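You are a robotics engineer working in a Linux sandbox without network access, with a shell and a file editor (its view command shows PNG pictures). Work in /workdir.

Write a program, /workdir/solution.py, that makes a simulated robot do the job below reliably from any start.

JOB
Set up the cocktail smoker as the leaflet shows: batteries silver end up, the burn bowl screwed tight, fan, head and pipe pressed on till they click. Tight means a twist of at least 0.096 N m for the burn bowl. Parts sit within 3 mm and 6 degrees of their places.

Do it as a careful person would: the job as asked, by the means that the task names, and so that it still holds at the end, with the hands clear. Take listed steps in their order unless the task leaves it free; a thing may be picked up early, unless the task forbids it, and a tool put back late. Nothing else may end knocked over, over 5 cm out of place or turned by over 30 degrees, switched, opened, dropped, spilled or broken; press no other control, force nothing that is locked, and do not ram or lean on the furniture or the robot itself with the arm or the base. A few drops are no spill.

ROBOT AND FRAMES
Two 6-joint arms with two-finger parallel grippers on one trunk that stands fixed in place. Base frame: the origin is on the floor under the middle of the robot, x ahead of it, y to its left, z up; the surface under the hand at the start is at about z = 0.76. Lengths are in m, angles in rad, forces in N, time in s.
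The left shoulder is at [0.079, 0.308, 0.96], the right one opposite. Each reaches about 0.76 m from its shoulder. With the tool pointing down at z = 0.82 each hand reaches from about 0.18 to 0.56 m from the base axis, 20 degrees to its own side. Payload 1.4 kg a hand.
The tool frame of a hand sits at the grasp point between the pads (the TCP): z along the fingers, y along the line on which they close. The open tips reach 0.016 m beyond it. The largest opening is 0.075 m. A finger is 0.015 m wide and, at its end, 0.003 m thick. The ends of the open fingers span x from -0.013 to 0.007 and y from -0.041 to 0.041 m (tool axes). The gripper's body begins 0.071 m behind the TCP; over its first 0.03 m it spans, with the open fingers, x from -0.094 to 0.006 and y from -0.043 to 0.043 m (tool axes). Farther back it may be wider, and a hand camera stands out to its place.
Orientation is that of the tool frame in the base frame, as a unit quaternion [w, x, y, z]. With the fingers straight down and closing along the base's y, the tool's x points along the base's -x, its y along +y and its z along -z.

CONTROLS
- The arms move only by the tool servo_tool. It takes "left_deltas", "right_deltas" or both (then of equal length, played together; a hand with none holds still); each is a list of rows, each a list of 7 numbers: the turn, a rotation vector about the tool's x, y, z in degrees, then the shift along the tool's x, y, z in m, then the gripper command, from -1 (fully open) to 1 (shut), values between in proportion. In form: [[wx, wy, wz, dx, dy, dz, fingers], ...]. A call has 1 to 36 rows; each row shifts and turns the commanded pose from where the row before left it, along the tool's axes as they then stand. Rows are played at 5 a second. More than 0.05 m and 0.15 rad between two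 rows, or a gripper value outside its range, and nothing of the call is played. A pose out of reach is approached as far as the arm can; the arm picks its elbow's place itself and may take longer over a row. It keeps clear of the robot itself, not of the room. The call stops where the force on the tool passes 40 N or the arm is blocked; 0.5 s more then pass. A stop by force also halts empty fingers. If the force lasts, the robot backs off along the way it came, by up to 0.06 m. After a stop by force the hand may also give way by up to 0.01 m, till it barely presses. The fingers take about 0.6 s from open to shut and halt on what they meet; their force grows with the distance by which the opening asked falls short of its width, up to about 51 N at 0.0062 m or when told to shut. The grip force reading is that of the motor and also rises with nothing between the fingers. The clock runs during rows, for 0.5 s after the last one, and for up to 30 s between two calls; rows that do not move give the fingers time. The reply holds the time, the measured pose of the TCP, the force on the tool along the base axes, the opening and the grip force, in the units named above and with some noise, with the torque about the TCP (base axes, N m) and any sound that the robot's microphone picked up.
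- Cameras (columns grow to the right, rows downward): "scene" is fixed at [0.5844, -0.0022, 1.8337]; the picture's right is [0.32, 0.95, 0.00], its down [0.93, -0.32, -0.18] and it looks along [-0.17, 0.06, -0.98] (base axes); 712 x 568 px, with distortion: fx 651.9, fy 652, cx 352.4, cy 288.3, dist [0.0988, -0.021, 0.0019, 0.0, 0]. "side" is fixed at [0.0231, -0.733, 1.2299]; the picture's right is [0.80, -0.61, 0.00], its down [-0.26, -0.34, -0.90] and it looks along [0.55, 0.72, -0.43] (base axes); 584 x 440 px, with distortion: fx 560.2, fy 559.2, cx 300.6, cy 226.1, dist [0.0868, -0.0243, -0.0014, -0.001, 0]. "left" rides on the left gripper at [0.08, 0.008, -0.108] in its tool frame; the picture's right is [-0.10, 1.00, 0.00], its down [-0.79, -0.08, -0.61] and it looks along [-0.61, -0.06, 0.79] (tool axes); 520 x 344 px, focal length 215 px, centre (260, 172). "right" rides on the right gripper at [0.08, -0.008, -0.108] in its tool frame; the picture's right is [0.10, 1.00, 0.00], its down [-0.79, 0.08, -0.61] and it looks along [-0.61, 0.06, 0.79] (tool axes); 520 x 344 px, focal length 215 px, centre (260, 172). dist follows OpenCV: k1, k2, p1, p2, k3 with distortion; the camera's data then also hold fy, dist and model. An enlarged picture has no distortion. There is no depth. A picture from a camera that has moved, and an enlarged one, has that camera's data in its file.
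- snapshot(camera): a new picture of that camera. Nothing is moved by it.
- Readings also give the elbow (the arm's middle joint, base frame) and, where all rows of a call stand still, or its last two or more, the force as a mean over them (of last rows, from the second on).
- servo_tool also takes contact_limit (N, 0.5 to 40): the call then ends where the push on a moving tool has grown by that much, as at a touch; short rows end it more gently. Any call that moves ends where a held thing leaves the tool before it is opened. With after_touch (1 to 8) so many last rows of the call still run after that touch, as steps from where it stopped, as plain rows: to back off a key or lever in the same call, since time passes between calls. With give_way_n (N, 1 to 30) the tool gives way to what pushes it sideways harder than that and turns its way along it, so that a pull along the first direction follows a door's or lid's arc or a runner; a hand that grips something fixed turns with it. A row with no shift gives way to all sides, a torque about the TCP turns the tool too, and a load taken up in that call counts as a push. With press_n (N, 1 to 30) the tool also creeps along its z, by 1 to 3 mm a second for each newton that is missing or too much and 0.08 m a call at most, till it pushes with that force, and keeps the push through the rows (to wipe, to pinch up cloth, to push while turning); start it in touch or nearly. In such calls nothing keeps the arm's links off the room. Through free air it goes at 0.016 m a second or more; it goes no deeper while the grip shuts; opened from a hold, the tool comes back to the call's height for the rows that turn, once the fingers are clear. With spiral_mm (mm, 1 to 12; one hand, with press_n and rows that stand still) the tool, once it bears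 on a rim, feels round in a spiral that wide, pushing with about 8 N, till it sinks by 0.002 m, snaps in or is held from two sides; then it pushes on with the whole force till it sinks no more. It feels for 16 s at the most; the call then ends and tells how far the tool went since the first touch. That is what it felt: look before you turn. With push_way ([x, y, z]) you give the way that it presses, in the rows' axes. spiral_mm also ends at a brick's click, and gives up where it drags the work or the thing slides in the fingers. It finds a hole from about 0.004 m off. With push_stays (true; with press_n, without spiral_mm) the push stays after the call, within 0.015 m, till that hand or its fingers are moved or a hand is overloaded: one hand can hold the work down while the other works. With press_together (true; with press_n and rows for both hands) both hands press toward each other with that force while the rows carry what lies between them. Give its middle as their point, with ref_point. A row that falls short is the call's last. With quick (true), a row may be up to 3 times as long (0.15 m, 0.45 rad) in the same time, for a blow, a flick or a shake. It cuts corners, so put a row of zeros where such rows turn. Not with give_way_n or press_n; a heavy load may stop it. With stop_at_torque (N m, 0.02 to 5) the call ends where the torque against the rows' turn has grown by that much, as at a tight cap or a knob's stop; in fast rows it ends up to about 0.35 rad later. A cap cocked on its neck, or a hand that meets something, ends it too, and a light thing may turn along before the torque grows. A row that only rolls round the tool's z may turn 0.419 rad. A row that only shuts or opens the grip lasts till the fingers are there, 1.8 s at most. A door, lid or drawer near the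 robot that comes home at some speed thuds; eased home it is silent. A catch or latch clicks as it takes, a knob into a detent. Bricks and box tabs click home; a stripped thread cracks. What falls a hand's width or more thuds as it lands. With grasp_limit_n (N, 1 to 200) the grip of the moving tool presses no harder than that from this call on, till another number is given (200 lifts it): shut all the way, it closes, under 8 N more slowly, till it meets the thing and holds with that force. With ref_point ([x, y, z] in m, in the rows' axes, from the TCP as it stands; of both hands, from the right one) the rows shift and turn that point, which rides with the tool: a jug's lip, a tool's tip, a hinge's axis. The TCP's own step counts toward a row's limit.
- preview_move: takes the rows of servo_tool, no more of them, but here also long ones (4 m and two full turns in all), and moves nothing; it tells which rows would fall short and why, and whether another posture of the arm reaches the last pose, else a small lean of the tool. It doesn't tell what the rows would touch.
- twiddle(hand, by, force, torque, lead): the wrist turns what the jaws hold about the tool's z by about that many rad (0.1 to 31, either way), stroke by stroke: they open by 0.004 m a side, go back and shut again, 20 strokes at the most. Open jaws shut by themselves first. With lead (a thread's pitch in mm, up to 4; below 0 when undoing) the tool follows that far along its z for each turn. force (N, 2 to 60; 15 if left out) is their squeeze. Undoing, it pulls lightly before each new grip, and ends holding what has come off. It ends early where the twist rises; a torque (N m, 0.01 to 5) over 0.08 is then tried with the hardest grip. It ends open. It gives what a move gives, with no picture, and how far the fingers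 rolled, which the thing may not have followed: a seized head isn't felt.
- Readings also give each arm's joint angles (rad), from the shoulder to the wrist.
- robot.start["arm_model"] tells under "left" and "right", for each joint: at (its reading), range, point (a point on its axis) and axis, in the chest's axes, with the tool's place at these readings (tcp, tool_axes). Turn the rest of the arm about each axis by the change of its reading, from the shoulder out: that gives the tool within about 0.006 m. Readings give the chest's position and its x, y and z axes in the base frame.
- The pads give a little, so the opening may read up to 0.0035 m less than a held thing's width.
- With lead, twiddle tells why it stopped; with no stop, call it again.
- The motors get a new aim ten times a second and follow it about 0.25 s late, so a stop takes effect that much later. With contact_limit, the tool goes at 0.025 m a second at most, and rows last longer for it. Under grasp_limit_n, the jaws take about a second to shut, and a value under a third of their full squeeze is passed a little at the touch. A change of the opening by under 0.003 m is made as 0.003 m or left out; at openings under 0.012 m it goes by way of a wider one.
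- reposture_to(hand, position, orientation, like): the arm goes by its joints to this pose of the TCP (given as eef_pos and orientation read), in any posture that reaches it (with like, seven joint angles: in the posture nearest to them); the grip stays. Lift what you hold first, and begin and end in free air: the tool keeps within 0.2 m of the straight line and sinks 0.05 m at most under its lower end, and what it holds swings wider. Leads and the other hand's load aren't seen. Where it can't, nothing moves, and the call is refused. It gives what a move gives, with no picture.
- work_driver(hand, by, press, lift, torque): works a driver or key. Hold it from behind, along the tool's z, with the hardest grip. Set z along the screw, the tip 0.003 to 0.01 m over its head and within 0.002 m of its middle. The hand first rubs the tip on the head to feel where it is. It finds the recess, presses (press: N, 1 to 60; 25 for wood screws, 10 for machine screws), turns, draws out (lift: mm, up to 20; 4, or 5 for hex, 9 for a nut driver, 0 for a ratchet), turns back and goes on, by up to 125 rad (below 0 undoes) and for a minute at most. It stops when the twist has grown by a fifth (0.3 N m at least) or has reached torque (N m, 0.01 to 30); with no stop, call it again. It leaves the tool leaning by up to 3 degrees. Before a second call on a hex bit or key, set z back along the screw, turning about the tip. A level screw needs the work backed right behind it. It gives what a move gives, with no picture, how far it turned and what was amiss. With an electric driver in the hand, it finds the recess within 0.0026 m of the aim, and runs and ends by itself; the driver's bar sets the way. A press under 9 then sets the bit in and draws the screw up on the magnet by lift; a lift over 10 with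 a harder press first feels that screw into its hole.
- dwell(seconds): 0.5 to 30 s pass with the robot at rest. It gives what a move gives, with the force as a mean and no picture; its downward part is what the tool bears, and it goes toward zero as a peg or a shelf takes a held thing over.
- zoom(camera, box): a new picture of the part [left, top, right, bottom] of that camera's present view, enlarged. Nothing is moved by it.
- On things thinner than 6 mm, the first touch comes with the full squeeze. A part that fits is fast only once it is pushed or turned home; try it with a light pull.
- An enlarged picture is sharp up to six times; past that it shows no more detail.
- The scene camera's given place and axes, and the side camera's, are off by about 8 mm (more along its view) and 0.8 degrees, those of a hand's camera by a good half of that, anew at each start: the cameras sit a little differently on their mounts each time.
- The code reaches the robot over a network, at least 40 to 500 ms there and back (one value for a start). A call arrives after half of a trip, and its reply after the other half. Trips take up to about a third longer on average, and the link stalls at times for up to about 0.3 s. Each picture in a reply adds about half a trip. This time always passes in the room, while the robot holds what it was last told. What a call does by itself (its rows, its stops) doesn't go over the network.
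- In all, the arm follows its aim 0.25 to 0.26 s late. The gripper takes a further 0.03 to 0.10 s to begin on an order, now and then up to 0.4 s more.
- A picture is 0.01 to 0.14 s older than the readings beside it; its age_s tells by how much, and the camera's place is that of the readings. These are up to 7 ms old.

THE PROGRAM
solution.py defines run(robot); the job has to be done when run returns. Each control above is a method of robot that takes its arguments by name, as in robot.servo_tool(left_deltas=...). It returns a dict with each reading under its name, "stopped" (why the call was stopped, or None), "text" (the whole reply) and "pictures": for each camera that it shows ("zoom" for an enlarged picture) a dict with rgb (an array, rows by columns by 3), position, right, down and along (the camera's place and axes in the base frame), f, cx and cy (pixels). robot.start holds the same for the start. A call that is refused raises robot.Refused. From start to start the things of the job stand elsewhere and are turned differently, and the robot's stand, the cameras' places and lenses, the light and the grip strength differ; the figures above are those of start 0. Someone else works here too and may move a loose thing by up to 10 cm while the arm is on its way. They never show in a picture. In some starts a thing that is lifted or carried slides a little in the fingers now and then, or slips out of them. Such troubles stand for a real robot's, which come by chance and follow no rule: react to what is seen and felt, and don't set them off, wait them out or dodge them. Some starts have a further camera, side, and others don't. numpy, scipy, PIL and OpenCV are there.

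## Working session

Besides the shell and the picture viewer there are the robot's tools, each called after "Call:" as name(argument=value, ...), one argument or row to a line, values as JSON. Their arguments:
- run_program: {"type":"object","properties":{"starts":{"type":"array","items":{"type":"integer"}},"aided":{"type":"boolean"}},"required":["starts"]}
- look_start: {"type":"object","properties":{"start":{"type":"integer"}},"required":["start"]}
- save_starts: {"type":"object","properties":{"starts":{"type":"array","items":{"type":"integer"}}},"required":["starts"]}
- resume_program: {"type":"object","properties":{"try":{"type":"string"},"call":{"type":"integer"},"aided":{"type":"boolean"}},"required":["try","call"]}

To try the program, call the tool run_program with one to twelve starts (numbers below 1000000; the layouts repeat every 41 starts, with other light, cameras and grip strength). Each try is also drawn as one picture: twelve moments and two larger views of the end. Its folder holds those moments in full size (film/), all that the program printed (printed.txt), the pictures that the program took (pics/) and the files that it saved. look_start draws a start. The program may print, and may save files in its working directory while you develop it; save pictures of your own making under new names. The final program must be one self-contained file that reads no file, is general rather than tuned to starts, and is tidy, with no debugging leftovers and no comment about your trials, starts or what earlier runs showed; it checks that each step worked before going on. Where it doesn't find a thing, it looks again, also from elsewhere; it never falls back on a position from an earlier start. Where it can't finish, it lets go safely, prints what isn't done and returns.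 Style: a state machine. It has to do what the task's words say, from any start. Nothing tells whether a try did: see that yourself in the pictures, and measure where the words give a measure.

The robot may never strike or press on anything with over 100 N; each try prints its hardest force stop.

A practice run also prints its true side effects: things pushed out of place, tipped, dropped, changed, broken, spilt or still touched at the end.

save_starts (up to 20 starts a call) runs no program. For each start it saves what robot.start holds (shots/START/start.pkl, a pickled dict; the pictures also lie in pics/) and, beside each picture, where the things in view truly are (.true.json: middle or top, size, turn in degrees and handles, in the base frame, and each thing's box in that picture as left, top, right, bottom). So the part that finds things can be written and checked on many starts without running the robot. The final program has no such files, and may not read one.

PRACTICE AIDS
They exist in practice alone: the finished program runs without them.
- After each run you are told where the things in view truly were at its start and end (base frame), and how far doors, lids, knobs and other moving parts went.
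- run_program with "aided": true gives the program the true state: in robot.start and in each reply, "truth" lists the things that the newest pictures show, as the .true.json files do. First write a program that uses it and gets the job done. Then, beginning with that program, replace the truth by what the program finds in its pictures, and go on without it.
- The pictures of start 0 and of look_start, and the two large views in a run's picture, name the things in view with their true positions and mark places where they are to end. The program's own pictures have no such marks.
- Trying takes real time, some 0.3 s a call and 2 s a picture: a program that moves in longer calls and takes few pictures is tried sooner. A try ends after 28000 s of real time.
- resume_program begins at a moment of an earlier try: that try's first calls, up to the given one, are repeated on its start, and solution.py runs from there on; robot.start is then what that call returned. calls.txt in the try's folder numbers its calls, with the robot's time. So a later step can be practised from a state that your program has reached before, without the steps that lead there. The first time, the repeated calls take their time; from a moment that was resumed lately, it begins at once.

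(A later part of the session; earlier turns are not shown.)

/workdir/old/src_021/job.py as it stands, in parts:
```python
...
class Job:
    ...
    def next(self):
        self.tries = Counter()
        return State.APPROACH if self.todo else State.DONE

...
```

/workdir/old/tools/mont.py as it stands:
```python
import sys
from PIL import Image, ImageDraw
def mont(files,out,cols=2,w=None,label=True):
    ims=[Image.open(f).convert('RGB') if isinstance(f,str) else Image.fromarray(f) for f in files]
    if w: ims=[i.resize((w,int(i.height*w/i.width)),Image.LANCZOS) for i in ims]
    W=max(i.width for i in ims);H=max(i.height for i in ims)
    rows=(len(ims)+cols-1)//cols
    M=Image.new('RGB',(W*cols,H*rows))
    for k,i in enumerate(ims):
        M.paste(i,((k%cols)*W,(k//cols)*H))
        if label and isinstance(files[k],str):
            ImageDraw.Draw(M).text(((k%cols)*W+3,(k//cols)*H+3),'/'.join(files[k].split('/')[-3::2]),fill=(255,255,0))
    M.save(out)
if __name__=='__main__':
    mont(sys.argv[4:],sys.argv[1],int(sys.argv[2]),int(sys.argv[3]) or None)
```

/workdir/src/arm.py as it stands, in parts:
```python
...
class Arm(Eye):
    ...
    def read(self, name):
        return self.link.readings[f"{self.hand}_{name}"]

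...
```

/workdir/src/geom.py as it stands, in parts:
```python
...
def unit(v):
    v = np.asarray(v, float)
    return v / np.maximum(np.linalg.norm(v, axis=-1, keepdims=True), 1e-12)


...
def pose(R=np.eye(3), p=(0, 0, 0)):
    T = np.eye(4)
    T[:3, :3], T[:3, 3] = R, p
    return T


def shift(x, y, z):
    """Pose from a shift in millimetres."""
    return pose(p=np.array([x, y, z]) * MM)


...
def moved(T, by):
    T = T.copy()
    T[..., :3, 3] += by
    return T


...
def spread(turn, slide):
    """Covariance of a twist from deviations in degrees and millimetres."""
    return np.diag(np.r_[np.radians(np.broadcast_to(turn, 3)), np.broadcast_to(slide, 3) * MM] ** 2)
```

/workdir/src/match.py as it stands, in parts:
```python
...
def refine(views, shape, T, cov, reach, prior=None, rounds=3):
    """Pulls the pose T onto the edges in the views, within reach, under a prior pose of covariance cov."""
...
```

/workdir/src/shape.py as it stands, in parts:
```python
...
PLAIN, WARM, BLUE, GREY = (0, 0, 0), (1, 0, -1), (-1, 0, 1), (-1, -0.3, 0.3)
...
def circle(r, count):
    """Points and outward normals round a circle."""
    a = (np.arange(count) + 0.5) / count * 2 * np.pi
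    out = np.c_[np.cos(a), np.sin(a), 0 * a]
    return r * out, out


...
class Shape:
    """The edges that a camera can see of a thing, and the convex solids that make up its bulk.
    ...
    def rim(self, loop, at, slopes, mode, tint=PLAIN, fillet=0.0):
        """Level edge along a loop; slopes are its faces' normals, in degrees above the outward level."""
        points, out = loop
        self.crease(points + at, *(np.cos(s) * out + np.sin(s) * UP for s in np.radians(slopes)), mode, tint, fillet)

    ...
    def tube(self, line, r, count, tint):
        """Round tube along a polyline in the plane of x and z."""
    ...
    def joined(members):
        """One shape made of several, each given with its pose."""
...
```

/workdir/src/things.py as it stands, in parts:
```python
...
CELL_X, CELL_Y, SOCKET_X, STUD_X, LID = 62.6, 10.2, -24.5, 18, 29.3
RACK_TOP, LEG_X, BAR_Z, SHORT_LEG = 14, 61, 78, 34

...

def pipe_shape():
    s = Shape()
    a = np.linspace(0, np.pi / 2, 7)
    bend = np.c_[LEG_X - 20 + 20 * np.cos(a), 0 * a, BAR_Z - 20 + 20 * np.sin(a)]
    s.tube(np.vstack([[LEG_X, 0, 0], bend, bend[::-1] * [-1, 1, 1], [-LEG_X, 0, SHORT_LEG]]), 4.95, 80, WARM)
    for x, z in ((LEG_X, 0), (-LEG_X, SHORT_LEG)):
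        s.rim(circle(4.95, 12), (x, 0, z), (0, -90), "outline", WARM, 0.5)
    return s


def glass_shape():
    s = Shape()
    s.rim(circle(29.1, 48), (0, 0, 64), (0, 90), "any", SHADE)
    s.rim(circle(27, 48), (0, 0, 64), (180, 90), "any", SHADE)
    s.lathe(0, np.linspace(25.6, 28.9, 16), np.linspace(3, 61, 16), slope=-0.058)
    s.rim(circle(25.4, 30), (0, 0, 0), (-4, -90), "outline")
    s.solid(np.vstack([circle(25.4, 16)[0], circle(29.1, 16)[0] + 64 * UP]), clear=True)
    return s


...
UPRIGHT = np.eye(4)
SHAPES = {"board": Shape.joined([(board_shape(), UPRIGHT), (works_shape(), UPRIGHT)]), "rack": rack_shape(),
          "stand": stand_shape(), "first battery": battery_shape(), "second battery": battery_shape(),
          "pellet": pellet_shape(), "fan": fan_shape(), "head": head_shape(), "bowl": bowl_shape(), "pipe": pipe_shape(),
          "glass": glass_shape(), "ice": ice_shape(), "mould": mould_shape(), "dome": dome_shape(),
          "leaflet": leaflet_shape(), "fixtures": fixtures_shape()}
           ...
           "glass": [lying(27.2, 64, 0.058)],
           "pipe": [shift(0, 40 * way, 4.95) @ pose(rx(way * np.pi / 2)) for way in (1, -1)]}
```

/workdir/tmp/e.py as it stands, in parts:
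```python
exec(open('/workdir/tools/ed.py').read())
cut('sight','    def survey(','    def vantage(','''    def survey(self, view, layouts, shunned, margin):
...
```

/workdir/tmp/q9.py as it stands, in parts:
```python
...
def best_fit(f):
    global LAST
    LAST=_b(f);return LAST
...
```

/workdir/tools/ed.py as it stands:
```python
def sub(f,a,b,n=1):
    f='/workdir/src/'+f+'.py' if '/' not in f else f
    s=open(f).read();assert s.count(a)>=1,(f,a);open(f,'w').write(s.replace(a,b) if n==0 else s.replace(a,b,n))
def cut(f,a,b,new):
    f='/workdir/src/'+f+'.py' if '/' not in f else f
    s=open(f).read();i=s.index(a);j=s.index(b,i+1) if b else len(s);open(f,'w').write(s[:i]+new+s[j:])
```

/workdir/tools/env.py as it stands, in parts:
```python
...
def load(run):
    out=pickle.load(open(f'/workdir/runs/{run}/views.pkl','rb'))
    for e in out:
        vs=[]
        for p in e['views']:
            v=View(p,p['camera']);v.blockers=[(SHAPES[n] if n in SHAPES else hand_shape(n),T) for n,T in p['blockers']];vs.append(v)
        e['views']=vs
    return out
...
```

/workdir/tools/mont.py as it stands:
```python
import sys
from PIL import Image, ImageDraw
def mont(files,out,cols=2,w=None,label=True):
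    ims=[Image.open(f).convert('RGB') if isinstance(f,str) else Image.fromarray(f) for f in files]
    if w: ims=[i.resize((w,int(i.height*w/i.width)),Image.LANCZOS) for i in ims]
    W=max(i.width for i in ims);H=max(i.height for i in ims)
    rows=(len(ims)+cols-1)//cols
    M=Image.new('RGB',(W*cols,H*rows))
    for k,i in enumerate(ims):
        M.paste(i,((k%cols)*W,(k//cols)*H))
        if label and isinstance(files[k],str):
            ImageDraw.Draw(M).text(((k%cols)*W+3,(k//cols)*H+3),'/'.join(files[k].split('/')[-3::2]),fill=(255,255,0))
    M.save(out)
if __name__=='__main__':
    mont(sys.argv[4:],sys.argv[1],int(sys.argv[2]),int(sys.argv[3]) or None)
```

```bash
cd /workdir; cat tools/env.py; cat tools/mock.py | head -150; nproc; free -g
```

```text
import pickle,time,os,sys,json
for f in open('/workdir/src/ORDER').read().split():
    exec(compile(open('/workdir/src/'+f+'.py').read(),f+'.py','exec'))
sys.path.insert(0,'/workdir/tools')
from mont import mont
np.set_printoptions(precision=2,suppress=True,linewidth=200)
def draw(view,items,crop=None,size=None,pad=25):
    """items: (shape,T,colour)"""
    trs=[(view.trace(s,T),c) for s,T,c in items]
    im=np.uint8(np.clip(view.rgb,0,255));o=np.zeros(2);k=1
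    if crop is not None:
        px=np.vstack([trs[i][0].pixels for i in crop])
        if len(px):
            c=(px.min(0)+px.max(0))/2;r=(px.max(0)-px.min(0)).max()/2+pad
            o=np.maximum(c-r,0).astype(int);e=(c+r).astype(int);im=im[o[1]:e[1],o[0]:e[0]]
    if size:
        k=size/max(im.shape[:2]);im=cv2.resize(im,None,fx=k,fy=k,interpolation=cv2.INTER_CUBIC if k>1 else cv2.INTER_AREA)
    im=np.ascontiguousarray(im)
    for t,c in trs:
        for p in t.pixels:
            q=np.round((p-o+.5)*k-.5).astype(int)
            if 0<=q[0]<im.shape[1]-1 and 0<=q[1]<im.shape[0]-1: im[q[1]:q[1]+2,q[0]:q[0]+2]=c
    return im
NAMES={'oak pellet':'pellet','rocks glass':'glass','ice ball':'ice','smoke dome':'dome','fan wheel':'fan','smoker head':'head','burn bowl':'bowl','smoke pipe':'pipe','ice mould':'mould','smoker board':'board','leaflet':'leaflet'}
def true_poses(truth):
    out={};nb=0
    for t in truth:
        n=NAMES.get(t['name'])
        if t['name']=='battery': n=('first battery','second battery')[nb];nb+=1
        if t['name']=='parts holder': n='rack' if t['size'][2]<.04 else 'stand'
        if n is None or 'centre' not in t: continue
        out[n]=pose(rz(np.radians(t['yaw']+(180 if n=='stand' else 0))),[*t['centre'][:2],t['foot_top_z'][0]])
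    if 'rack' not in out and 'pellet' in out: out['rack']=out['pellet']@shift(-52,0,-14)
    if 'stand' not in out and 'pipe' in out: out['stand']=out['pipe']@shift(0,0,-14)
    return out
def load(run):
    out=pickle.load(open(f'/workdir/runs/{run}/views.pkl','rb'))
    for e in out:
        vs=[]
        for p in e['views']:
            v=View(p,p['camera']);v.blockers=[(SHAPES[n] if n in SHAPES else hand_shape(n),T) for n,T in p['blockers']];vs.append(v)
        e['views']=vs
    return out
def show(entries,out='tmp/a.png',cols=3,size=520,pick=None):
    ims=[]
    for e in entries:
        for k,v in enumerate(e['views']):
            if pick is None or k in pick:
                im=draw(v,[(SHAPES[n] if n in SHAPES else finger_shape(n),T,c) for (n,T),c in zip(e['fits'],[(255,0,255),(0,255,0),(0,255,255)])],None,size)
                im=np.ascontiguousarray(im[::-1,::-1]);cv2.putText(im,e['tag'],(3,14),0,.5,(255,255,0),1);ims.append(im)
    mont(ims,out,cols)
def per_edge(pairs,shape,label=''):
    """pairs: (view,T)"""
    import copy
    for k,e in enumerate(shape.edges):
        s=copy.copy(shape);s.edges=[e];sup=[];off=[];sup0=[]
        for v,T in pairs:
            b=v.blockers;v.blockers=[x for x in b if x[0] is not shape];t=v.trace(s,T);v.blockers=b
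            if not len(t.pixels): continue
            o,w=v.edges_near(t,5);l=np.minimum(w*2,1)*np.exp(-.5*(o/1.2)**2);sup+=list(l.max(1))
            j=(w*np.exp(-.5*(o/3)**2)).argmax(1);i=np.arange(len(j));ok=w[i,j]>.2;off+=list((o[i,j]/t.scale*1e3)[ok])
            o,w=v.edges_near(t._replace(tints=t.tints*0),5);sup0+=list((np.minimum(w*2,1)*np.exp(-.5*(o/1.2)**2)).max(1))
        p=e[0](np.array([100,-200,200.]))[0]
        if sup: print(label,k,'z %.1f..%.1f x %.0f..%.0f'%(p[:,2].min(),p[:,2].max(),p[:,0].min(),p[:,0].max()),e[1],'n',len(sup),'sup %.2f plain %.2f'%(np.mean(sup),np.mean(sup0)),'off',np.percentile(off,[25,50,75]) if off else '')
# kinematic mock for exercising the state logic: python tools/mock.py START [drop:name noclick ...]
import sys
ARGS=sys.argv[2:];K=int(sys.argv[1]);__name__='x'
exec(open('/workdir/tmp/t6.py').read())
TRUE=dict(mkjob(K).places);TRUE.setdefault('mould',TRUE['ice']@shift(0,0,-3));rng=np.random.default_rng(K)
class Mock:
    class Refused(Exception): pass
    def __init__(s):
        s.start=pickle.load(open(f'/workdir/shots/{K}/start.pkl','rb'));s.r={k:v for k,v in s.start.items() if k!='pictures'};s.held={};s.cmd={};s.turn=0;s.drops=[a[5:] for a in ARGS if a.startswith('drop:')];s.pics=0
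    def T(s,h):
        w,x,y,z=s.r[h+'_orientation'];return pose(Rotation.from_quat([x,y,z,w]).as_matrix(),s.r[h+'_eef_pos'])
    def servo_tool(s,left_deltas=None,right_deltas=None,**o):
        h='left' if left_deltas else 'right';rows=left_deltas or right_deltas;arm=J.arms[h]
        T=s.cmd.get(h,s.T(h))
        for r in rows:
            assert np.linalg.norm(r[3:6])<=.05 and np.linalg.norm(np.radians(r[:3]))<=.15
            T=T@pose(rot(np.radians(r[:3])),r[3:6])
        s.cmd[h]=T
        s.r=dict(s.r,stopped=None,text='');s.r['t']+=.2*len(rows)+.8
        if STATE in('press','poke') and len(rows)==6:
            if 'noclick' not in ARGS or STATE=='poke': s.r['text']='heard: snap' if J.part.clicks else ''
            return s.r
        T=fk(h,ik(h,T)-arm.way*FRICTION-arm.sag)
        x,y,z,w=Rotation.from_matrix(T[:3,:3]).as_quat();s.r[h+'_orientation']=[w,x,y,z];s.r[h+'_eef_pos']=T[:3,3]
        ask=(1-rows[-1][6])/2*75
        if h in s.held:
            n,G=s.held[h];TRUE[n]=T@G
            if ask>0:
                del s.held[h]
                if STATE in('screw','tighten','release'): TRUE[n]=J.goal
                if n=='ice' and STATE=='release': TRUE[n]=TRUE[n]@shift(0,0,-38)
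            elif STATE=='carry' and n.split()[0] in s.drops:
                s.drops.remove(n.split()[0]);del s.held[h];rests=TUMBLED.get(n,[UPRIGHT])
                while 1:
                    P=pose(rz(rng.uniform(0,7)),[rng.uniform(.38,.58),rng.uniform(.15,.4)*SIDE[h],TABLE])@rests[rng.integers(len(rests))]
                    if J.room.clearance(apply(P,SHAPES[n].points),[(SHAPES[m],B) for m,B in J.places.items()])>.005: break
                TRUE[n]=P;s.r['stopped']='the held thing left the tool';print('   dropped',P[:3,3],P[:3,2])
        elif ask==0 and J.todo and STATE!='poke' and STATE in('grasp','hand_over','screw','tighten'): s.held[h]=J.name,inv(T)@TRUE[J.name]
        s.r[h+'_grip_width']=(PARTS[s.held[h][0]].width-1 if h in s.held else ask)*MM
        if 'stop_at_torque' in o:
            s.turn+=1
            if s.turn>8: s.r['stopped']='the torque grew'
        if s.r['stopped']: s.cmd.pop(h) if 'one' in ARGS else s.cmd.clear()
        return s.r
def ov(s,eye,n): R.pics+=n*n
Sight.overview=ov
class NoView: matte=lambda s:s
Sight.look=lambda s,*a:setattr(R,'pics',R.pics+1) or NoView()
Sight.survey=lambda s,view,layouts,sh,m:s.room.places.update({n:TRUE[n] for n in layouts[0]}) or .22
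Sight.register=lambda s,v:s.room.places.update(board=TRUE["board"]) or True
Sight.calibrate_scene=lambda s:0
Sight.calibrate=lambda s,arm:True
Sight.board_for=lambda s,arm:TRUE['board']
Sight.views_of=lambda s,*a:setattr(R,'pics',R.pics+6)
Sight.locate=lambda s,views,name,g,reach,slack,lies=0:Fit(TRUE[name],None,float(gap(TRUE[name],g[0])[0]<reach+.02 and not('blind:'+name.split()[0] in ARGS and STATE=='align') and not('miss' in ARGS and STATE=='hand_over' and not J.visits[State.PUT_DOWN])),0,0)
_aim=Arm.aim
Arm.aim=lambda s,q,*a:_aim(s,q)
STATE=''
def wrap_state(n):
    f=getattr(Job,n)
    def g(j):
        global STATE
        STATE=n;r=f(j)
        if n=='approach': p=j.plan;print('\n%s t=%.0f'%(j.name,R.r['t']),p.arm and (p.arm.hand,'%.1f'%p.cost,ht(p.pick),ht(p.put)),p.taker and (ht(p.meeting@inv(j.places[j.name])@p.pick),ht(p.meeting@p.grip)),end=': ')
        if n=='carry': print(j.other.tool[:3,3],ht(j.other.tool),'%.0f'%(1e3*j.room.clearance(apply(j.other.tool,hand_skin(75)),[(hand_shape(75),j.arm.tool)])),end=' ')
        if n=='put_down': print(TRUE[j.name][:3,3],ht(j.arm.tool),end=' ')
        if n!='choose': print(n,end=' ',flush=True)
        return r
    setattr(Job,n,g)
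for st in State:
    if hasattr(Job,st.name.lower()): wrap_state(st.name.lower())
_route=Room.route
def route(s,arm,goal,margin):
    path=_route(s,arm,goal,margin);pts=hand_skin(round(arm.opening if not arm.load else arm.width))
    if arm.load: pts=np.vstack([pts,apply(arm.hold,SHAPES[arm.load].points)])
    b=list(s.bodies(arm).values());c=[s.clearance(apply(fk(arm.hand,q),pts),b) for q in path]
    if max(fk(arm.hand,q)[2,3] for q in path)>1.16: print('[high %.2f]'%max(fk(arm.hand,q)[2,3] for q in path),end=' ')
    if min(c)<.008: print('[tight %s %.0f at %d/%d %s]'%(arm.hand,min(c)*1e3,np.argmin(c),len(c),min(s.bodies(arm).items(),key=lambda kv:s.clearance(apply(fk(arm.hand,path[np.argmin(c)]),pts),[kv[1]]))[0]),[a.tool[:3,3] for a in s.arms.values()],end=' ')
    return path
Room.route=route
R=Mock();J=Job(R)
for a in ARGS:
    if a.startswith('from:'):
        J.places.update(TRUE);J.calibrated=True
        while J.name!=a[5:]: TRUE[J.name]=J.places[J.name]=J.goal@shift(0,0,-J.part.fall);J.untouched.discard(J.todo.pop(0))
t0=time.time();J.run();print(R.r['t'],R.pics,'cpu',time.time()-t0)
2
               total        used        free      shared  buff/cache   available
Mem:               3           0           2           0           0           3
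Swap:              0           0           0
```

```bash
cd /workdir && cp -r src old/src_035 2>/dev/null; python - <<'E'
import json,glob
for k in (0,3):
    f=sorted(glob.glob(f'shots/{k}/pics/*scene*.true.json'))[0]
    for t in json.load(open(f)) if isinstance(json.load(open(f)),list) else json.load(open(f))['things']:
        print({a:b for a,b in t.items() if a!='box'})
E
ls runs | tail -30; ls runs/035_start13 | head -80
```

```text
{'name': 'battery', 'centre': [0.517, -0.176, 0.799], 'size': [0.014, 0.014, 0.05], 'yaw': -90.0, 'tilt': 0, 'foot_top_z': [0.774, 0.824]}
{'name': 'battery', 'centre': [0.516, -0.228, 0.799], 'size': [0.014, 0.014, 0.05], 'yaw': -90.0, 'tilt': 0, 'foot_top_z': [0.774, 0.824]}
{'name': 'oak pellet', 'centre': [0.516, -0.28, 0.789], 'size': [0.015, 0.015, 0.03], 'yaw': -90.0, 'tilt': 0, 'foot_top_z': [0.774, 0.804]}
{'name': 'rocks glass', 'centre': [0.466, 0.255, 0.792], 'size': [0.058, 0.058, 0.064], 'yaw': -93.0, 'tilt': 0, 'foot_top_z': [0.76, 0.824]}
{'name': 'ice ball', 'centre': [0.486, 0.369, 0.783], 'size': [0.04, 0.04, 0.04], 'yaw': -103.0, 'tilt': 0, 'foot_top_z': [0.763, 0.803]}
{'name': 'smoke dome', 'centre': [0.651, 0.307, 0.825], 'size': [0.11, 0.11, 0.13], 'yaw': -105.0, 'tilt': 0, 'foot_top_z': [0.76, 0.89]}
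{'name': 'fan wheel', 'centre': [0.439, -0.176, 0.767], 'size': [0.032, 0.032, 0.014], 'yaw': -88.0, 'tilt': 0, 'foot_top_z': [0.76, 0.774]}
{'name': 'smoker head', 'centre': [0.402, -0.26, 0.782], 'size': [0.076, 0.054, 0.045], 'yaw': -96.0, 'tilt': 0, 'foot_top_z': [0.76, 0.805]}
{'name': 'burn bowl', 'centre': [0.377, -0.368, 0.773], 'size': [0.027, 0.027, 0.026], 'yaw': -105.0, 'tilt': 0, 'foot_top_z': [0.76, 0.786]}
{'name': 'smoke pipe', 'centre': [0.623, -0.338, 0.815], 'size': [0.132, 0.01, 0.083], 'yaw': 72.0, 'tilt': 0, 'foot_top_z': [0.774, 0.857]}
{'name': 'parts holder', 'centre': [0.516, -0.228, 0.774], 'size': [0.16, 0.052, 0.028], 'yaw': -90.0, 'tilt': 0, 'foot_top_z': [0.76, 0.788]}
{'name': 'ice mould', 'centre': [0.486, 0.369, 0.765], 'size': [0.044, 0.044, 0.01], 'yaw': -103.0, 'tilt': 0, 'foot_top_z': [0.76, 0.77]}
{'name': 'smoker board', 'centre': [0.546, 0.009, 0.806], 'size': [0.27, 0.144, 0.092], 'yaw': -94.0, 'tilt': 0, 'foot_top_z': [0.76, 0.852]}
{'name': 'parts holder', 'centre': [0.623, -0.339, 0.791], 'size': [0.172, 0.056, 0.062], 'yaw': -108.0, 'tilt': 0, 'foot_top_z': [0.76, 0.822]}
{'name': 'battery', 'centre': [0.531, -0.216, 0.799], 'size': [0.014, 0.014, 0.05], 'yaw': -80.0, 'tilt': 0, 'foot_top_z': [0.774, 0.824]}
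{'name': 'battery', 'centre': [0.54, -0.268, 0.799], 'size': [0.014, 0.014, 0.05], 'yaw': -80.0, 'tilt': 0, 'foot_top_z': [0.774, 0.824]}
{'name': 'oak pellet', 'centre': [0.549, -0.319, 0.789], 'size': [0.015, 0.015, 0.03], 'yaw': -80.0, 'tilt': 0, 'foot_top_z': [0.774, 0.804]}
{'name': 'rocks glass', 'centre': [0.4, 0.235, 0.792], 'size': [0.058, 0.058, 0.064], 'yaw': -108.0, 'tilt': 0, 'foot_top_z': [0.76, 0.824]}
{'name': 'ice ball', 'centre': [0.485, 0.312, 0.783], 'size': [0.04, 0.04, 0.04], 'yaw': -88.0, 'tilt': 0, 'foot_top_z': [0.763, 0.803]}
{'name': 'smoke dome', 'centre': [0.651, 0.309, 0.825], 'size': [0.11, 0.11, 0.13], 'yaw': -68.0, 'tilt': 0, 'foot_top_z': [0.76, 0.89]}
{'name': 'fan wheel', 'centre': [0.412, -0.186, 0.767], 'size': [0.032, 0.032, 0.014], 'yaw': -111.0, 'tilt': 0, 'foot_top_z': [0.76, 0.774]}
{'name': 'smoker head', 'centre': [0.414, -0.325, 0.782], 'size': [0.076, 0.054, 0.045], 'yaw': -93.0, 'tilt': 0, 'foot_top_z': [0.76, 0.805]}
{'name': 'burn bowl', 'centre': [0.506, -0.39, 0.773], 'size': [0.027, 0.027, 0.026], 'yaw': -108.0, 'tilt': 0, 'foot_top_z': [0.76, 0.786]}
{'name': 'smoke pipe', 'centre': [0.709, -0.353, 0.815], 'size': [0.132, 0.01, 0.083], 'yaw': 101.0, 'tilt': 0, 'foot_top_z': [0.774, 0.857]}
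{'name': 'parts holder', 'centre': [0.54, -0.268, 0.774], 'size': [0.16, 0.052, 0.028], 'yaw': -80.0, 'tilt': 0, 'foot_top_z': [0.76, 0.788]}
{'name': 'smoker board', 'centre': [0.538, -0.008, 0.806], 'size': [0.27, 0.144, 0.092], 'yaw': -95.0, 'tilt': 0, 'foot_top_z': [0.76, 0.852]}
{'name': 'ice mould', 'centre': [0.485, 0.312, 0.765], 'size': [0.044, 0.044, 0.01], 'yaw': -88.0, 'tilt': 0, 'foot_top_z': [0.76, 0.77]}
{'name': 'leaflet', 'centre': [0.704, -0.022, 0.905], 'size': [0.42, 0.136, 0.29], 'yaw': -94.0, 'tilt': 0, 'foot_top_z': [0.76, 1.05]}
022_start3
023_start4
024_start4
025_start4
025_start5
026_start6
026_start7
026_start8
027_start6
028_start6
029_start9
030_start9
031_start10
031_start11
031_start5
032_start10
033_start12
033_start13
033_start14
033_start15
034_start13
034_start16
034_start17
034_start18
034_start19
035_start13
035_start17
035_start18
035_start19
_pipe
calls.txt
ck_0.pkl
ck_1005.pkl
ck_1012.pkl
ck_142.pkl
ck_148.pkl
ck_157.pkl
ck_166.pkl
ck_195.pkl
ck_201.pkl
ck_210.pkl
ck_219.pkl
ck_242.pkl
ck_249.pkl
ck_258.pkl
ck_268.pkl
ck_304.pkl
ck_314.pkl
ck_323.pkl
ck_333.pkl
ck_419.pkl
ck_428.pkl
ck_437.pkl
ck_467.pkl
ck_472.pkl
ck_481.pkl
ck_491.pkl
ck_519.pkl
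ck_528.pkl
ck_537.pkl
ck_558.pkl
ck_567.pkl
ck_576.pkl
ck_604.pkl
ck_613.pkl
ck_625.pkl
ck_631.pkl
ck_64.pkl
ck_642.pkl
ck_646.pkl
ck_652.pkl
ck_664.pkl
ck_676.pkl
ck_83.pkl
ck_95.pkl
film
film.png
log.txt
pics
printed.txt
solution.py
trace.txt
views.pkl
```

```bash
cd /workdir && python tools/sum.py 035_start13 035_start17 035_start18 035_start19 | cut -c1-1500
```

```text
# 035_start13
  'first battery' t0 FIND@0 calibrate FIND@64 a@83 (right 4.7 (7 30) (38 30))  0.85 0.87 g c align x5 0.85/2(0.2 -0.3 40.4) i p r check 0.76/2(0.2 0.0 -0.4)
  'second battery' t215 a@157 (right 5.2 (7 30) (18 30))  0.88 0.89 g c align x3 0.81/2(0.1 -0.1 38.9) i p r check 0.81/2(0.6 -0.3 -0.6)
  'fan' t281 a@210 (right 3.9 (34 25) (18 25))  0.92 0.86 g c align x2 0.68/2(0.7 0.2 11.8) i p !['heard: snap'] r check 0.82/2(-0.1 -0.2 -1.1)
  'head' t345 a@258 (right 4.5 (21 30) (28 30))  0.87 0.87 0.81 g c align x3 0.72/2(0.7 -0.1 11.8) i 0.65/2(0.2 0.4 3.9) p !['heard: snap'] r check 0.72/2(0.2 0.1 -1.1)
  'bowl' t422 a@323 (right 2.9 (-10 30) (28 30))  0.91 0.84 g c align x4 0.65/2(0.2 0.0 14.6) i thread 0.74/2(0.4 0.9 2.9) sssssssss T T T r check 0.69/2(0.2 0.0 -0.3)
  'pellet' t637 a@428 (right 4.2 (7 30) (28 30))  0.90 0.91 g c align x3 0.85/2(-0.2 0.5 22.1) i p r check 0.78/2(-0.1 -0.4 0.2)
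  'glass' t706 a@481 (left 2.2 (-0 20) (-22 20))  0.87 0.86 g c align x3 0.70/2(-0.4 -0.6 13.2) i r check 0.69/2(-0.3 -0.3 -0.4)
  'ice' t764 a@528 (left 2.6 (10 20) (-21 20))  0.90 0.91 g c align x2 0.79/2(0.3 -0.7 6.3) i r check 0.78/2(1.3 -0.7 -39.2)
  'dome' t812 a@567 (left 3.3 (-0 35) (-21 35))  0.88 0.84 g c align x3 0.72/2(-0.5 -0.5 13.6) i r check 0.75/2(-1.3 -0.8 0.0)
  'pipe' t866 a@613 (right 13.5 (24 33) (-1 40)) (relay ([19.   -3.21 81.83]) (16 67)) 0.83 0.85 0.84 g hand_over !['left hand out of reach, approached as far as the arm can:  BACK_OFF@629 FIND@631 hand_over !['left hand out of reach, approached as far as the arm can:  BACK_OFF@644 PUT_DOWN@646 a@652 (left 11.5 (-30 40) (-1 50)) (relay ([35.   -3.83 81.21]) (75 69)) 0.84 0.84 0.73 g hand_over 0.88 0.83 c align MOVED[-1.1 -0.8 0.9|-0.1 -5.4 -1.3] x2 0.67/2(0.6 0.4 24.9) i 0.67/2(-1.2 2.2 14.3) align x2 0.68/2(-0.2 0.5 24.6) i 0.69/2(-1.8 2.1 14.2) align x3 0.68/2(-0.4 -0.5 22.3) i 0.68/2(-2.4 0.9 14.2) align x2 0.68/2(-0.1 0.7 23.4) i 0.71/2(-1.5 2.6 14.2) align x3 0.68/2(-1.8 -0.4 23.1) i 0.69/2(-2.6 0.9 14.3) align x3 0.68/2(0.2 -0.8 23.9) i 0.70/2(-1.9 0.8 14.0) align x3 0.67/2(0.2 0.5 20.9) i 0.70/2(-2.7 2.0 14.6) align x2 0.67/2(0.2 -0.6 24.6) i 0.69/2(-2.7 1.1 14.3) align x3 0.69/2(0.9 0.9 22.6) i 0.71/2(-0.8 2.8 14.5) align x3 0.67/2(-0.6 0.2 21.8) i 0.70/2(-2.0 2.8 14.6) align x3 0.66/2(0.4 -1.0 22.3) i 0.63/2(-2.0 0.9 14.2) align x2 0.68/2(0.6 1.6 25.4) i 0.67/2(-1.2 3.2 14.7) GIVE_UP@1005 PUT_DOWN@1005 FINISH@1012 B:
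# 035_start17
  'first battery' t0 FIND@0 calibrate FIND@64 a@83 (right 4.7 (22 30) (39 30))  0.86 0.85 g c align x2 0.84/2(-0.3 0.0 38.8) i 0.85/2(0.5 -0.4 28.6) p r check 0.83/2(0.5 -0.4 -0.4)
  'second battery' t196 a@141 (right 5.2 (22 30) (18 30))  0.83 0.84 g unsettled c align x3 0.85/2(0.2 -0.3 40.2) i p r check 0.79/2(0.6 -0.0 -0.3)
  'fan' t270 a@195 (right 3.8 (42 25) (19 25))  0.87 0.82 g c align x3 0.65/2(0.7 -0.3 14.5) i p !['heard: snap'] r check 0.74/2(-0.1 -0.1 -1.2)
  'head' t370 a@256 (right 4.5 (22 30) (18 30))  0.89 0.89 0.89 g c align x3 0.63/2(-0.6 0.1 11.7) i p !['heard: snap'] r check 0.76/2(0.1 0.3 -0.5)
  'bowl' t473 a@319 (right 2.9 (-10 30) (28 30))  0.92 0.88 g c align x4 0.74/2(0.2 0.8 16.0) i thread 0.68/2(-0.0 0.5 3.4) s RECENTRE@375 ssssssss T T T RECENTRE@423 s T RECENTRE@435 s T T RECENTRE@451 s T RECENTRE@463 s T T RECENTRE@479 s T RECENTRE@491 s T T RECENTRE@507 s GIVE_UP@518 FINISH@518 B:
# 035_start18
  'first battery' t0 FIND@0 calibrate B:left/0.07/0.56 FIND@69 a@98 (right 4.7 (-1 30) (42 30))  0.77 0.84 g c align x3 0.74/2(-0.7 0.5 40.8) i p r check 0.76/2(-0.3 0.1 -0.3)
  'second battery' t204 a@154 (right 5.2 (-1 30) (22 30))  0.85 0.85 g c align x3 0.85/2(-0.3 -0.4 38.9) i p r check 0.70/2(1.0 -0.5 -0.6)
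  'fan' t266 a@205 (right 3.8 (26 25) (22 25))  0.87 0.80 g c align x3 0.69/2(0.5 0.7 16.0) i p !['heard: snap'] r check 0.79/2(-0.1 -0.1 -1.1)
  'head' t331 a@257 (right 4.5 (1 30) (32 30))  0.77 0.77 0.77 g c align x2 0.64/2(-0.0 0.1 13.1) i 0.62/2(0.1 0.4 4.1) p !['heard: snap'] r check 0.70/2(0.3 0.1 -0.1)
  'bowl' t390 a@310 (right 2.9 (-10 30) (31 30))  0.87 0.84 g c LOST@320 !['heard: thud, thud'] FIND@321 a@362   LOST@362 FIND@362 a@403   LOST@403 FIND@403 a@464 (left 12.7 (-48 15) (31 25)) (relay ([ 0.    5.19 29.25]) (43 50)) 0.27 0.28 LOST@467 FIND@467 a@528 (left 15.8 (-50 15) (31 25)) (relay ([ 0.    5.19 29.25]) (43 50)) 0.33 0.27 LOST@531 FIND@531 a@602   LOST@602 FIND@602 a@653   LOST@653 FIND@653 a@704   LOST@704 FIND@704 a@775   LOST@775 GIVE_UP@775 FINISH@775 B:
# 035_start19
  'first battery' t0 FIND@0 calibrate FIND@64 a@93 (right 3.8 (17 20) (33 20))  0.87 0.85 g c align x2 0.83/2(0.1 0.2 38.4) i p r check 0.84/2(-0.1 -0.1 -0.3)
  'second battery' t224 a@139 (right 4.8 (17 25) (13 25))  0.84 0.79 g c align x3 0.79/2(0.0 -0.1 39.4) i p r check 0.79/2(0.4 0.5 -0.5)
  'fan' t296 a@189 (right 2.8 (9 15) (53 15))  0.88 0.86 g c align x2 0.70/2(-0.4 0.2 17.1) i p !['heard: snap'] r check 0.66/2(-0.7 0.4 -1.1)
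  'head' t378 a@237 (right 3.6 (9 20) (13 20))  0.87 0.86 0.91 g c align x3 0.71/2(-0.6 0.1 12.9) i 0.64/2(0.3 -0.2 4.4) align x3 0.68/2(0.4 -0.4 11.0) i p !['heard: snap'] r check 0.76/2(0.5 -0.1 -0.7)
  'bowl' t499 a@323 (right 1.9 (30 15) (23 15))  0.92 0.81 g c align x2 0.68/2(0.6 -0.2 15.6) i thread 0.80/2(-0.2 0.1 3.4) sssssssss T T T r check 0.56/2(0.0 0.1 -0.1)
  'pellet' t724 a@418 (right 3.3 (-3 20) (23 20))  0.85 0.88 g c align x2 0.78/2(0.0 0.3 23.6) i p r check 0.93/2(-0.6 0.7 0.2)
  'glass' t787 a@460 (left 2.7 (0 25) (-27 25))  0.90 0.89 g c align x3 0.69/2(-0.4 0.2 13.5) i r check 0.73/2(-0.3 -0.5 -0.3)
  'ice' t872 a@513 (left 3.1 (10 25) (-27 25))  0.89 0.91 g c align x2 0.88/2(0.2 0.7 8.1) i r check 0.71/2(0.8 1.8 -38.9)
  'dome' t932 a@552 (left 4.2 (0 45) (-27 45))  0.85 0.82 g c align x3 0.69/2(0.0 -0.1 13.5) i r check 0.74/2(-2.7 0.9 -0.1)
  'pipe' t1015 a@605 (right 14.1 (-17 60) (-6 50)) (relay ([19.   -3.83 81.21]) (-53 77)) 0.83 0.80 0.87 g hand_over 0.77 0.74 c align MOVED[-2.4 1.5 2.5|-2.7 -8.9 1.5] x3 0.72/2(-0.6 0.6 24.0) i p !['heard: snap'] r check 0.74/2(-0.6 -0.2 -1.7)
   t1166 FINISH@679 B:
```

```bash
cd /workdir && cat > tmp/e1.py <<'E'
exec(open('/workdir/tools/ed.py').read())
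sub('things','RACK_TOP, LEG_X, BAR_Z, SHORT_LEG = 14, 61, 78, 34','RACK_TOP, LEG_X, BAR_Z, SHORT_LEG, BEND, TUBE = 14, 60.2, 75.5, 29.6, 18.2, 4.8')
cut('things','def pipe_shape():','def glass_shape','''def pipe_shape():
    s = Shape()
    a = np.linspace(0, np.pi / 2, 7)
    bend = [LEG_X, 0, BAR_Z] + BEND * np.c_[np.cos(a) - 1, 0 * a, np.sin(a) - 1]
    s.tube(np.vstack([[LEG_X, 0, 0], bend, bend[::-1] * [-1, 1, 1], [-LEG_X, 0, SHORT_LEG]]), TUBE, 80, WARM)
    for x, z in ((LEG_X, 0), (-LEG_X, SHORT_LEG)):
        s.rim(circle(TUBE, 20), (x, 0, z), (0, -90), "outline", WARM, 1.0)
    return s


''')
sub('things','shift(0, 40 * way, 4.95)','shift(0, 40 * way, TUBE)')
E
python tmp/e1.py; cat > tmp/r6.py <<'E'
exec(open('/workdir/tools/env.py').read())
import glob
def fmt(x): return '[%.1f %.1f %.1f | %.1f %.1f %.1f]'%(*np.degrees(x[:3]),*(x[3:]*1e3))
if not os.path.exists('runs/_stand/views.pkl'):
    raw=[]
    for run in sorted(glob.glob('runs/0[23]*/views.pkl')):
        if '034_start1' in run: continue
        es=[e for e in pickle.load(open(run,'rb')) if e['tag'] in('pipe approach',)]
        for e in es: e['run']=run.split('/')[1]
        raw+=es[:2]
    os.makedirs('runs/_stand',exist_ok=True);pickle.dump(raw,open('runs/_stand/views.pkl','wb'))
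for e in load('_stand'):
    v=e['views'][0];bl={next((n for n,x in SHAPES.items() if x is q),None):T for q,T in v.blockers}
    v.blockers=[b for b in v.blockers if b[0] not in (SHAPES['pipe'],SHAPES['stand'])]
    P=e['fits'][0][1]
    if P[2,2]<.9: continue
    out=[]
    for dz in (-2,-1,0,1,2,3,4):
        s=Shape.joined([(SHAPES['stand'],UPRIGHT),(SHAPES['pipe'],shift(0,0,RACK_TOP+dz))])
        f=best_fit([refine([v],s,moved(P@shift(0,0,-RACK_TOP),d*unit(v.eye-P[:3,3])),spread(2,4),.003,rounds=5) for d in (-.005,0,.005)])
        out.append(f)
    print(e['run'],np.array([f.support for f in out]),best_fit(out).pose[:3,3]*1e3)
E
python tmp/r6.py
```

```text
022_start3 [0.69 0.7  0.71 0.75 0.75 0.74 0.71] [ 733.24 -311.01  757.12]
022_start3 [0.72 0.73 0.75 0.77 0.77 0.74 0.7 ] [ 733.39 -314.47  756.08]
023_start4 [0.69 0.68 0.71 0.69 0.71 0.72 0.71] [ 625.74 -258.69  756.6 ]
023_start4 [0.67 0.69 0.7  0.71 0.7  0.7  0.73] [ 626.56 -258.6   756.99]
025_start4 [0.69 0.7  0.7  0.7  0.71 0.75 0.74] [ 624.78 -259.09  756.42]
025_start4 [0.68 0.72 0.72 0.73 0.73 0.72 0.72] [ 624.69 -258.87  757.07]
025_start5 [0.67 0.68 0.69 0.71 0.73 0.72 0.71] [ 688.19 -337.13  756.98]
025_start5 [0.76 0.77 0.76 0.76 0.77 0.75 0.75] [ 687.45 -340.82  758.44]
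026_start6 [0.78 0.81 0.82 0.83 0.83 0.8  0.78] [ 641.77 -316.93  758.79]
026_start6 [0.76 0.79 0.81 0.83 0.81 0.78 0.73] [ 642.23 -313.65  758.68]
026_start7 [0.75 0.78 0.82 0.85 0.85 0.83 0.79] [ 659.32 -245.1   754.65]
026_start7 [0.78 0.8  0.82 0.86 0.84 0.81 0.77] [ 659.55 -244.18  754.4 ]
026_start8 [0.67 0.71 0.73 0.72 0.71 0.68 0.66] [ 732.2 -236.5  760.7]
026_start8 [0.69 0.69 0.67 0.68 0.67 0.66 0.65] [ 731.53 -234.73  761.59]
029_start9 [0.76 0.78 0.82 0.85 0.83 0.81 0.78] [ 686.17 -286.21  755.71]
029_start9 [0.74 0.76 0.82 0.81 0.79 0.76 0.74] [ 686.26 -285.49  756.07]
031_start10 [0.77 0.78 0.81 0.83 0.84 0.83 0.81] [ 672.63 -250.89  757.87]
031_start10 [0.78 0.8  0.82 0.83 0.83 0.82 0.81] [ 672.42 -250.79  758.83]
031_start11 [0.76 0.76 0.75 0.75 0.75 0.79 0.78] [ 607.03 -355.19  755.31]
031_start11 [0.8  0.82 0.83 0.83 0.82 0.82 0.8 ] [ 605.97 -355.81  755.07]
031_start5 [0.57 0.65 0.69 0.68 0.62 0.64 0.62] [ 687.58 -340.43  758.11]
031_start5 [0.7  0.7  0.7  0.72 0.69 0.64 0.64] [ 687.08 -339.93  758.42]
033_start12 [0.72 0.73 0.77 0.78 0.74 0.69 0.67] [ 729.8  -214.4   757.65]
033_start12 [0.67 0.7  0.79 0.79 0.74 0.7  0.64] [ 729.12 -211.1   757.11]
033_start14 [0.76 0.79 0.8  0.81 0.8  0.78 0.77] [ 641.79 -290.3   756.53]
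033_start14 [0.76 0.79 0.79 0.8  0.8  0.77 0.75] [ 641.56 -290.28  756.58]
033_start15 [0.74 0.75 0.78 0.79 0.78 0.76 0.74] [ 684.34 -351.8   755.06]
033_start15 [0.74 0.76 0.79 0.81 0.8  0.77 0.74] [ 683.48 -354.49  755.27]
035_start13 [0.82 0.83 0.83 0.84 0.83 0.83 0.83] [ 643.52 -274.05  754.66]
035_start13 [0.82 0.85 0.86 0.85 0.83 0.81 0.8 ] [ 643.39 -275.08  754.73]
035_start19 [0.79 0.8  0.83 0.84 0.81 0.76 0.73] [ 629.32 -382.44  756.95]
035_start19 [0.77 0.8  0.81 0.81 0.8  0.77 0.75] [ 628.78 -381.76  758.01]
```

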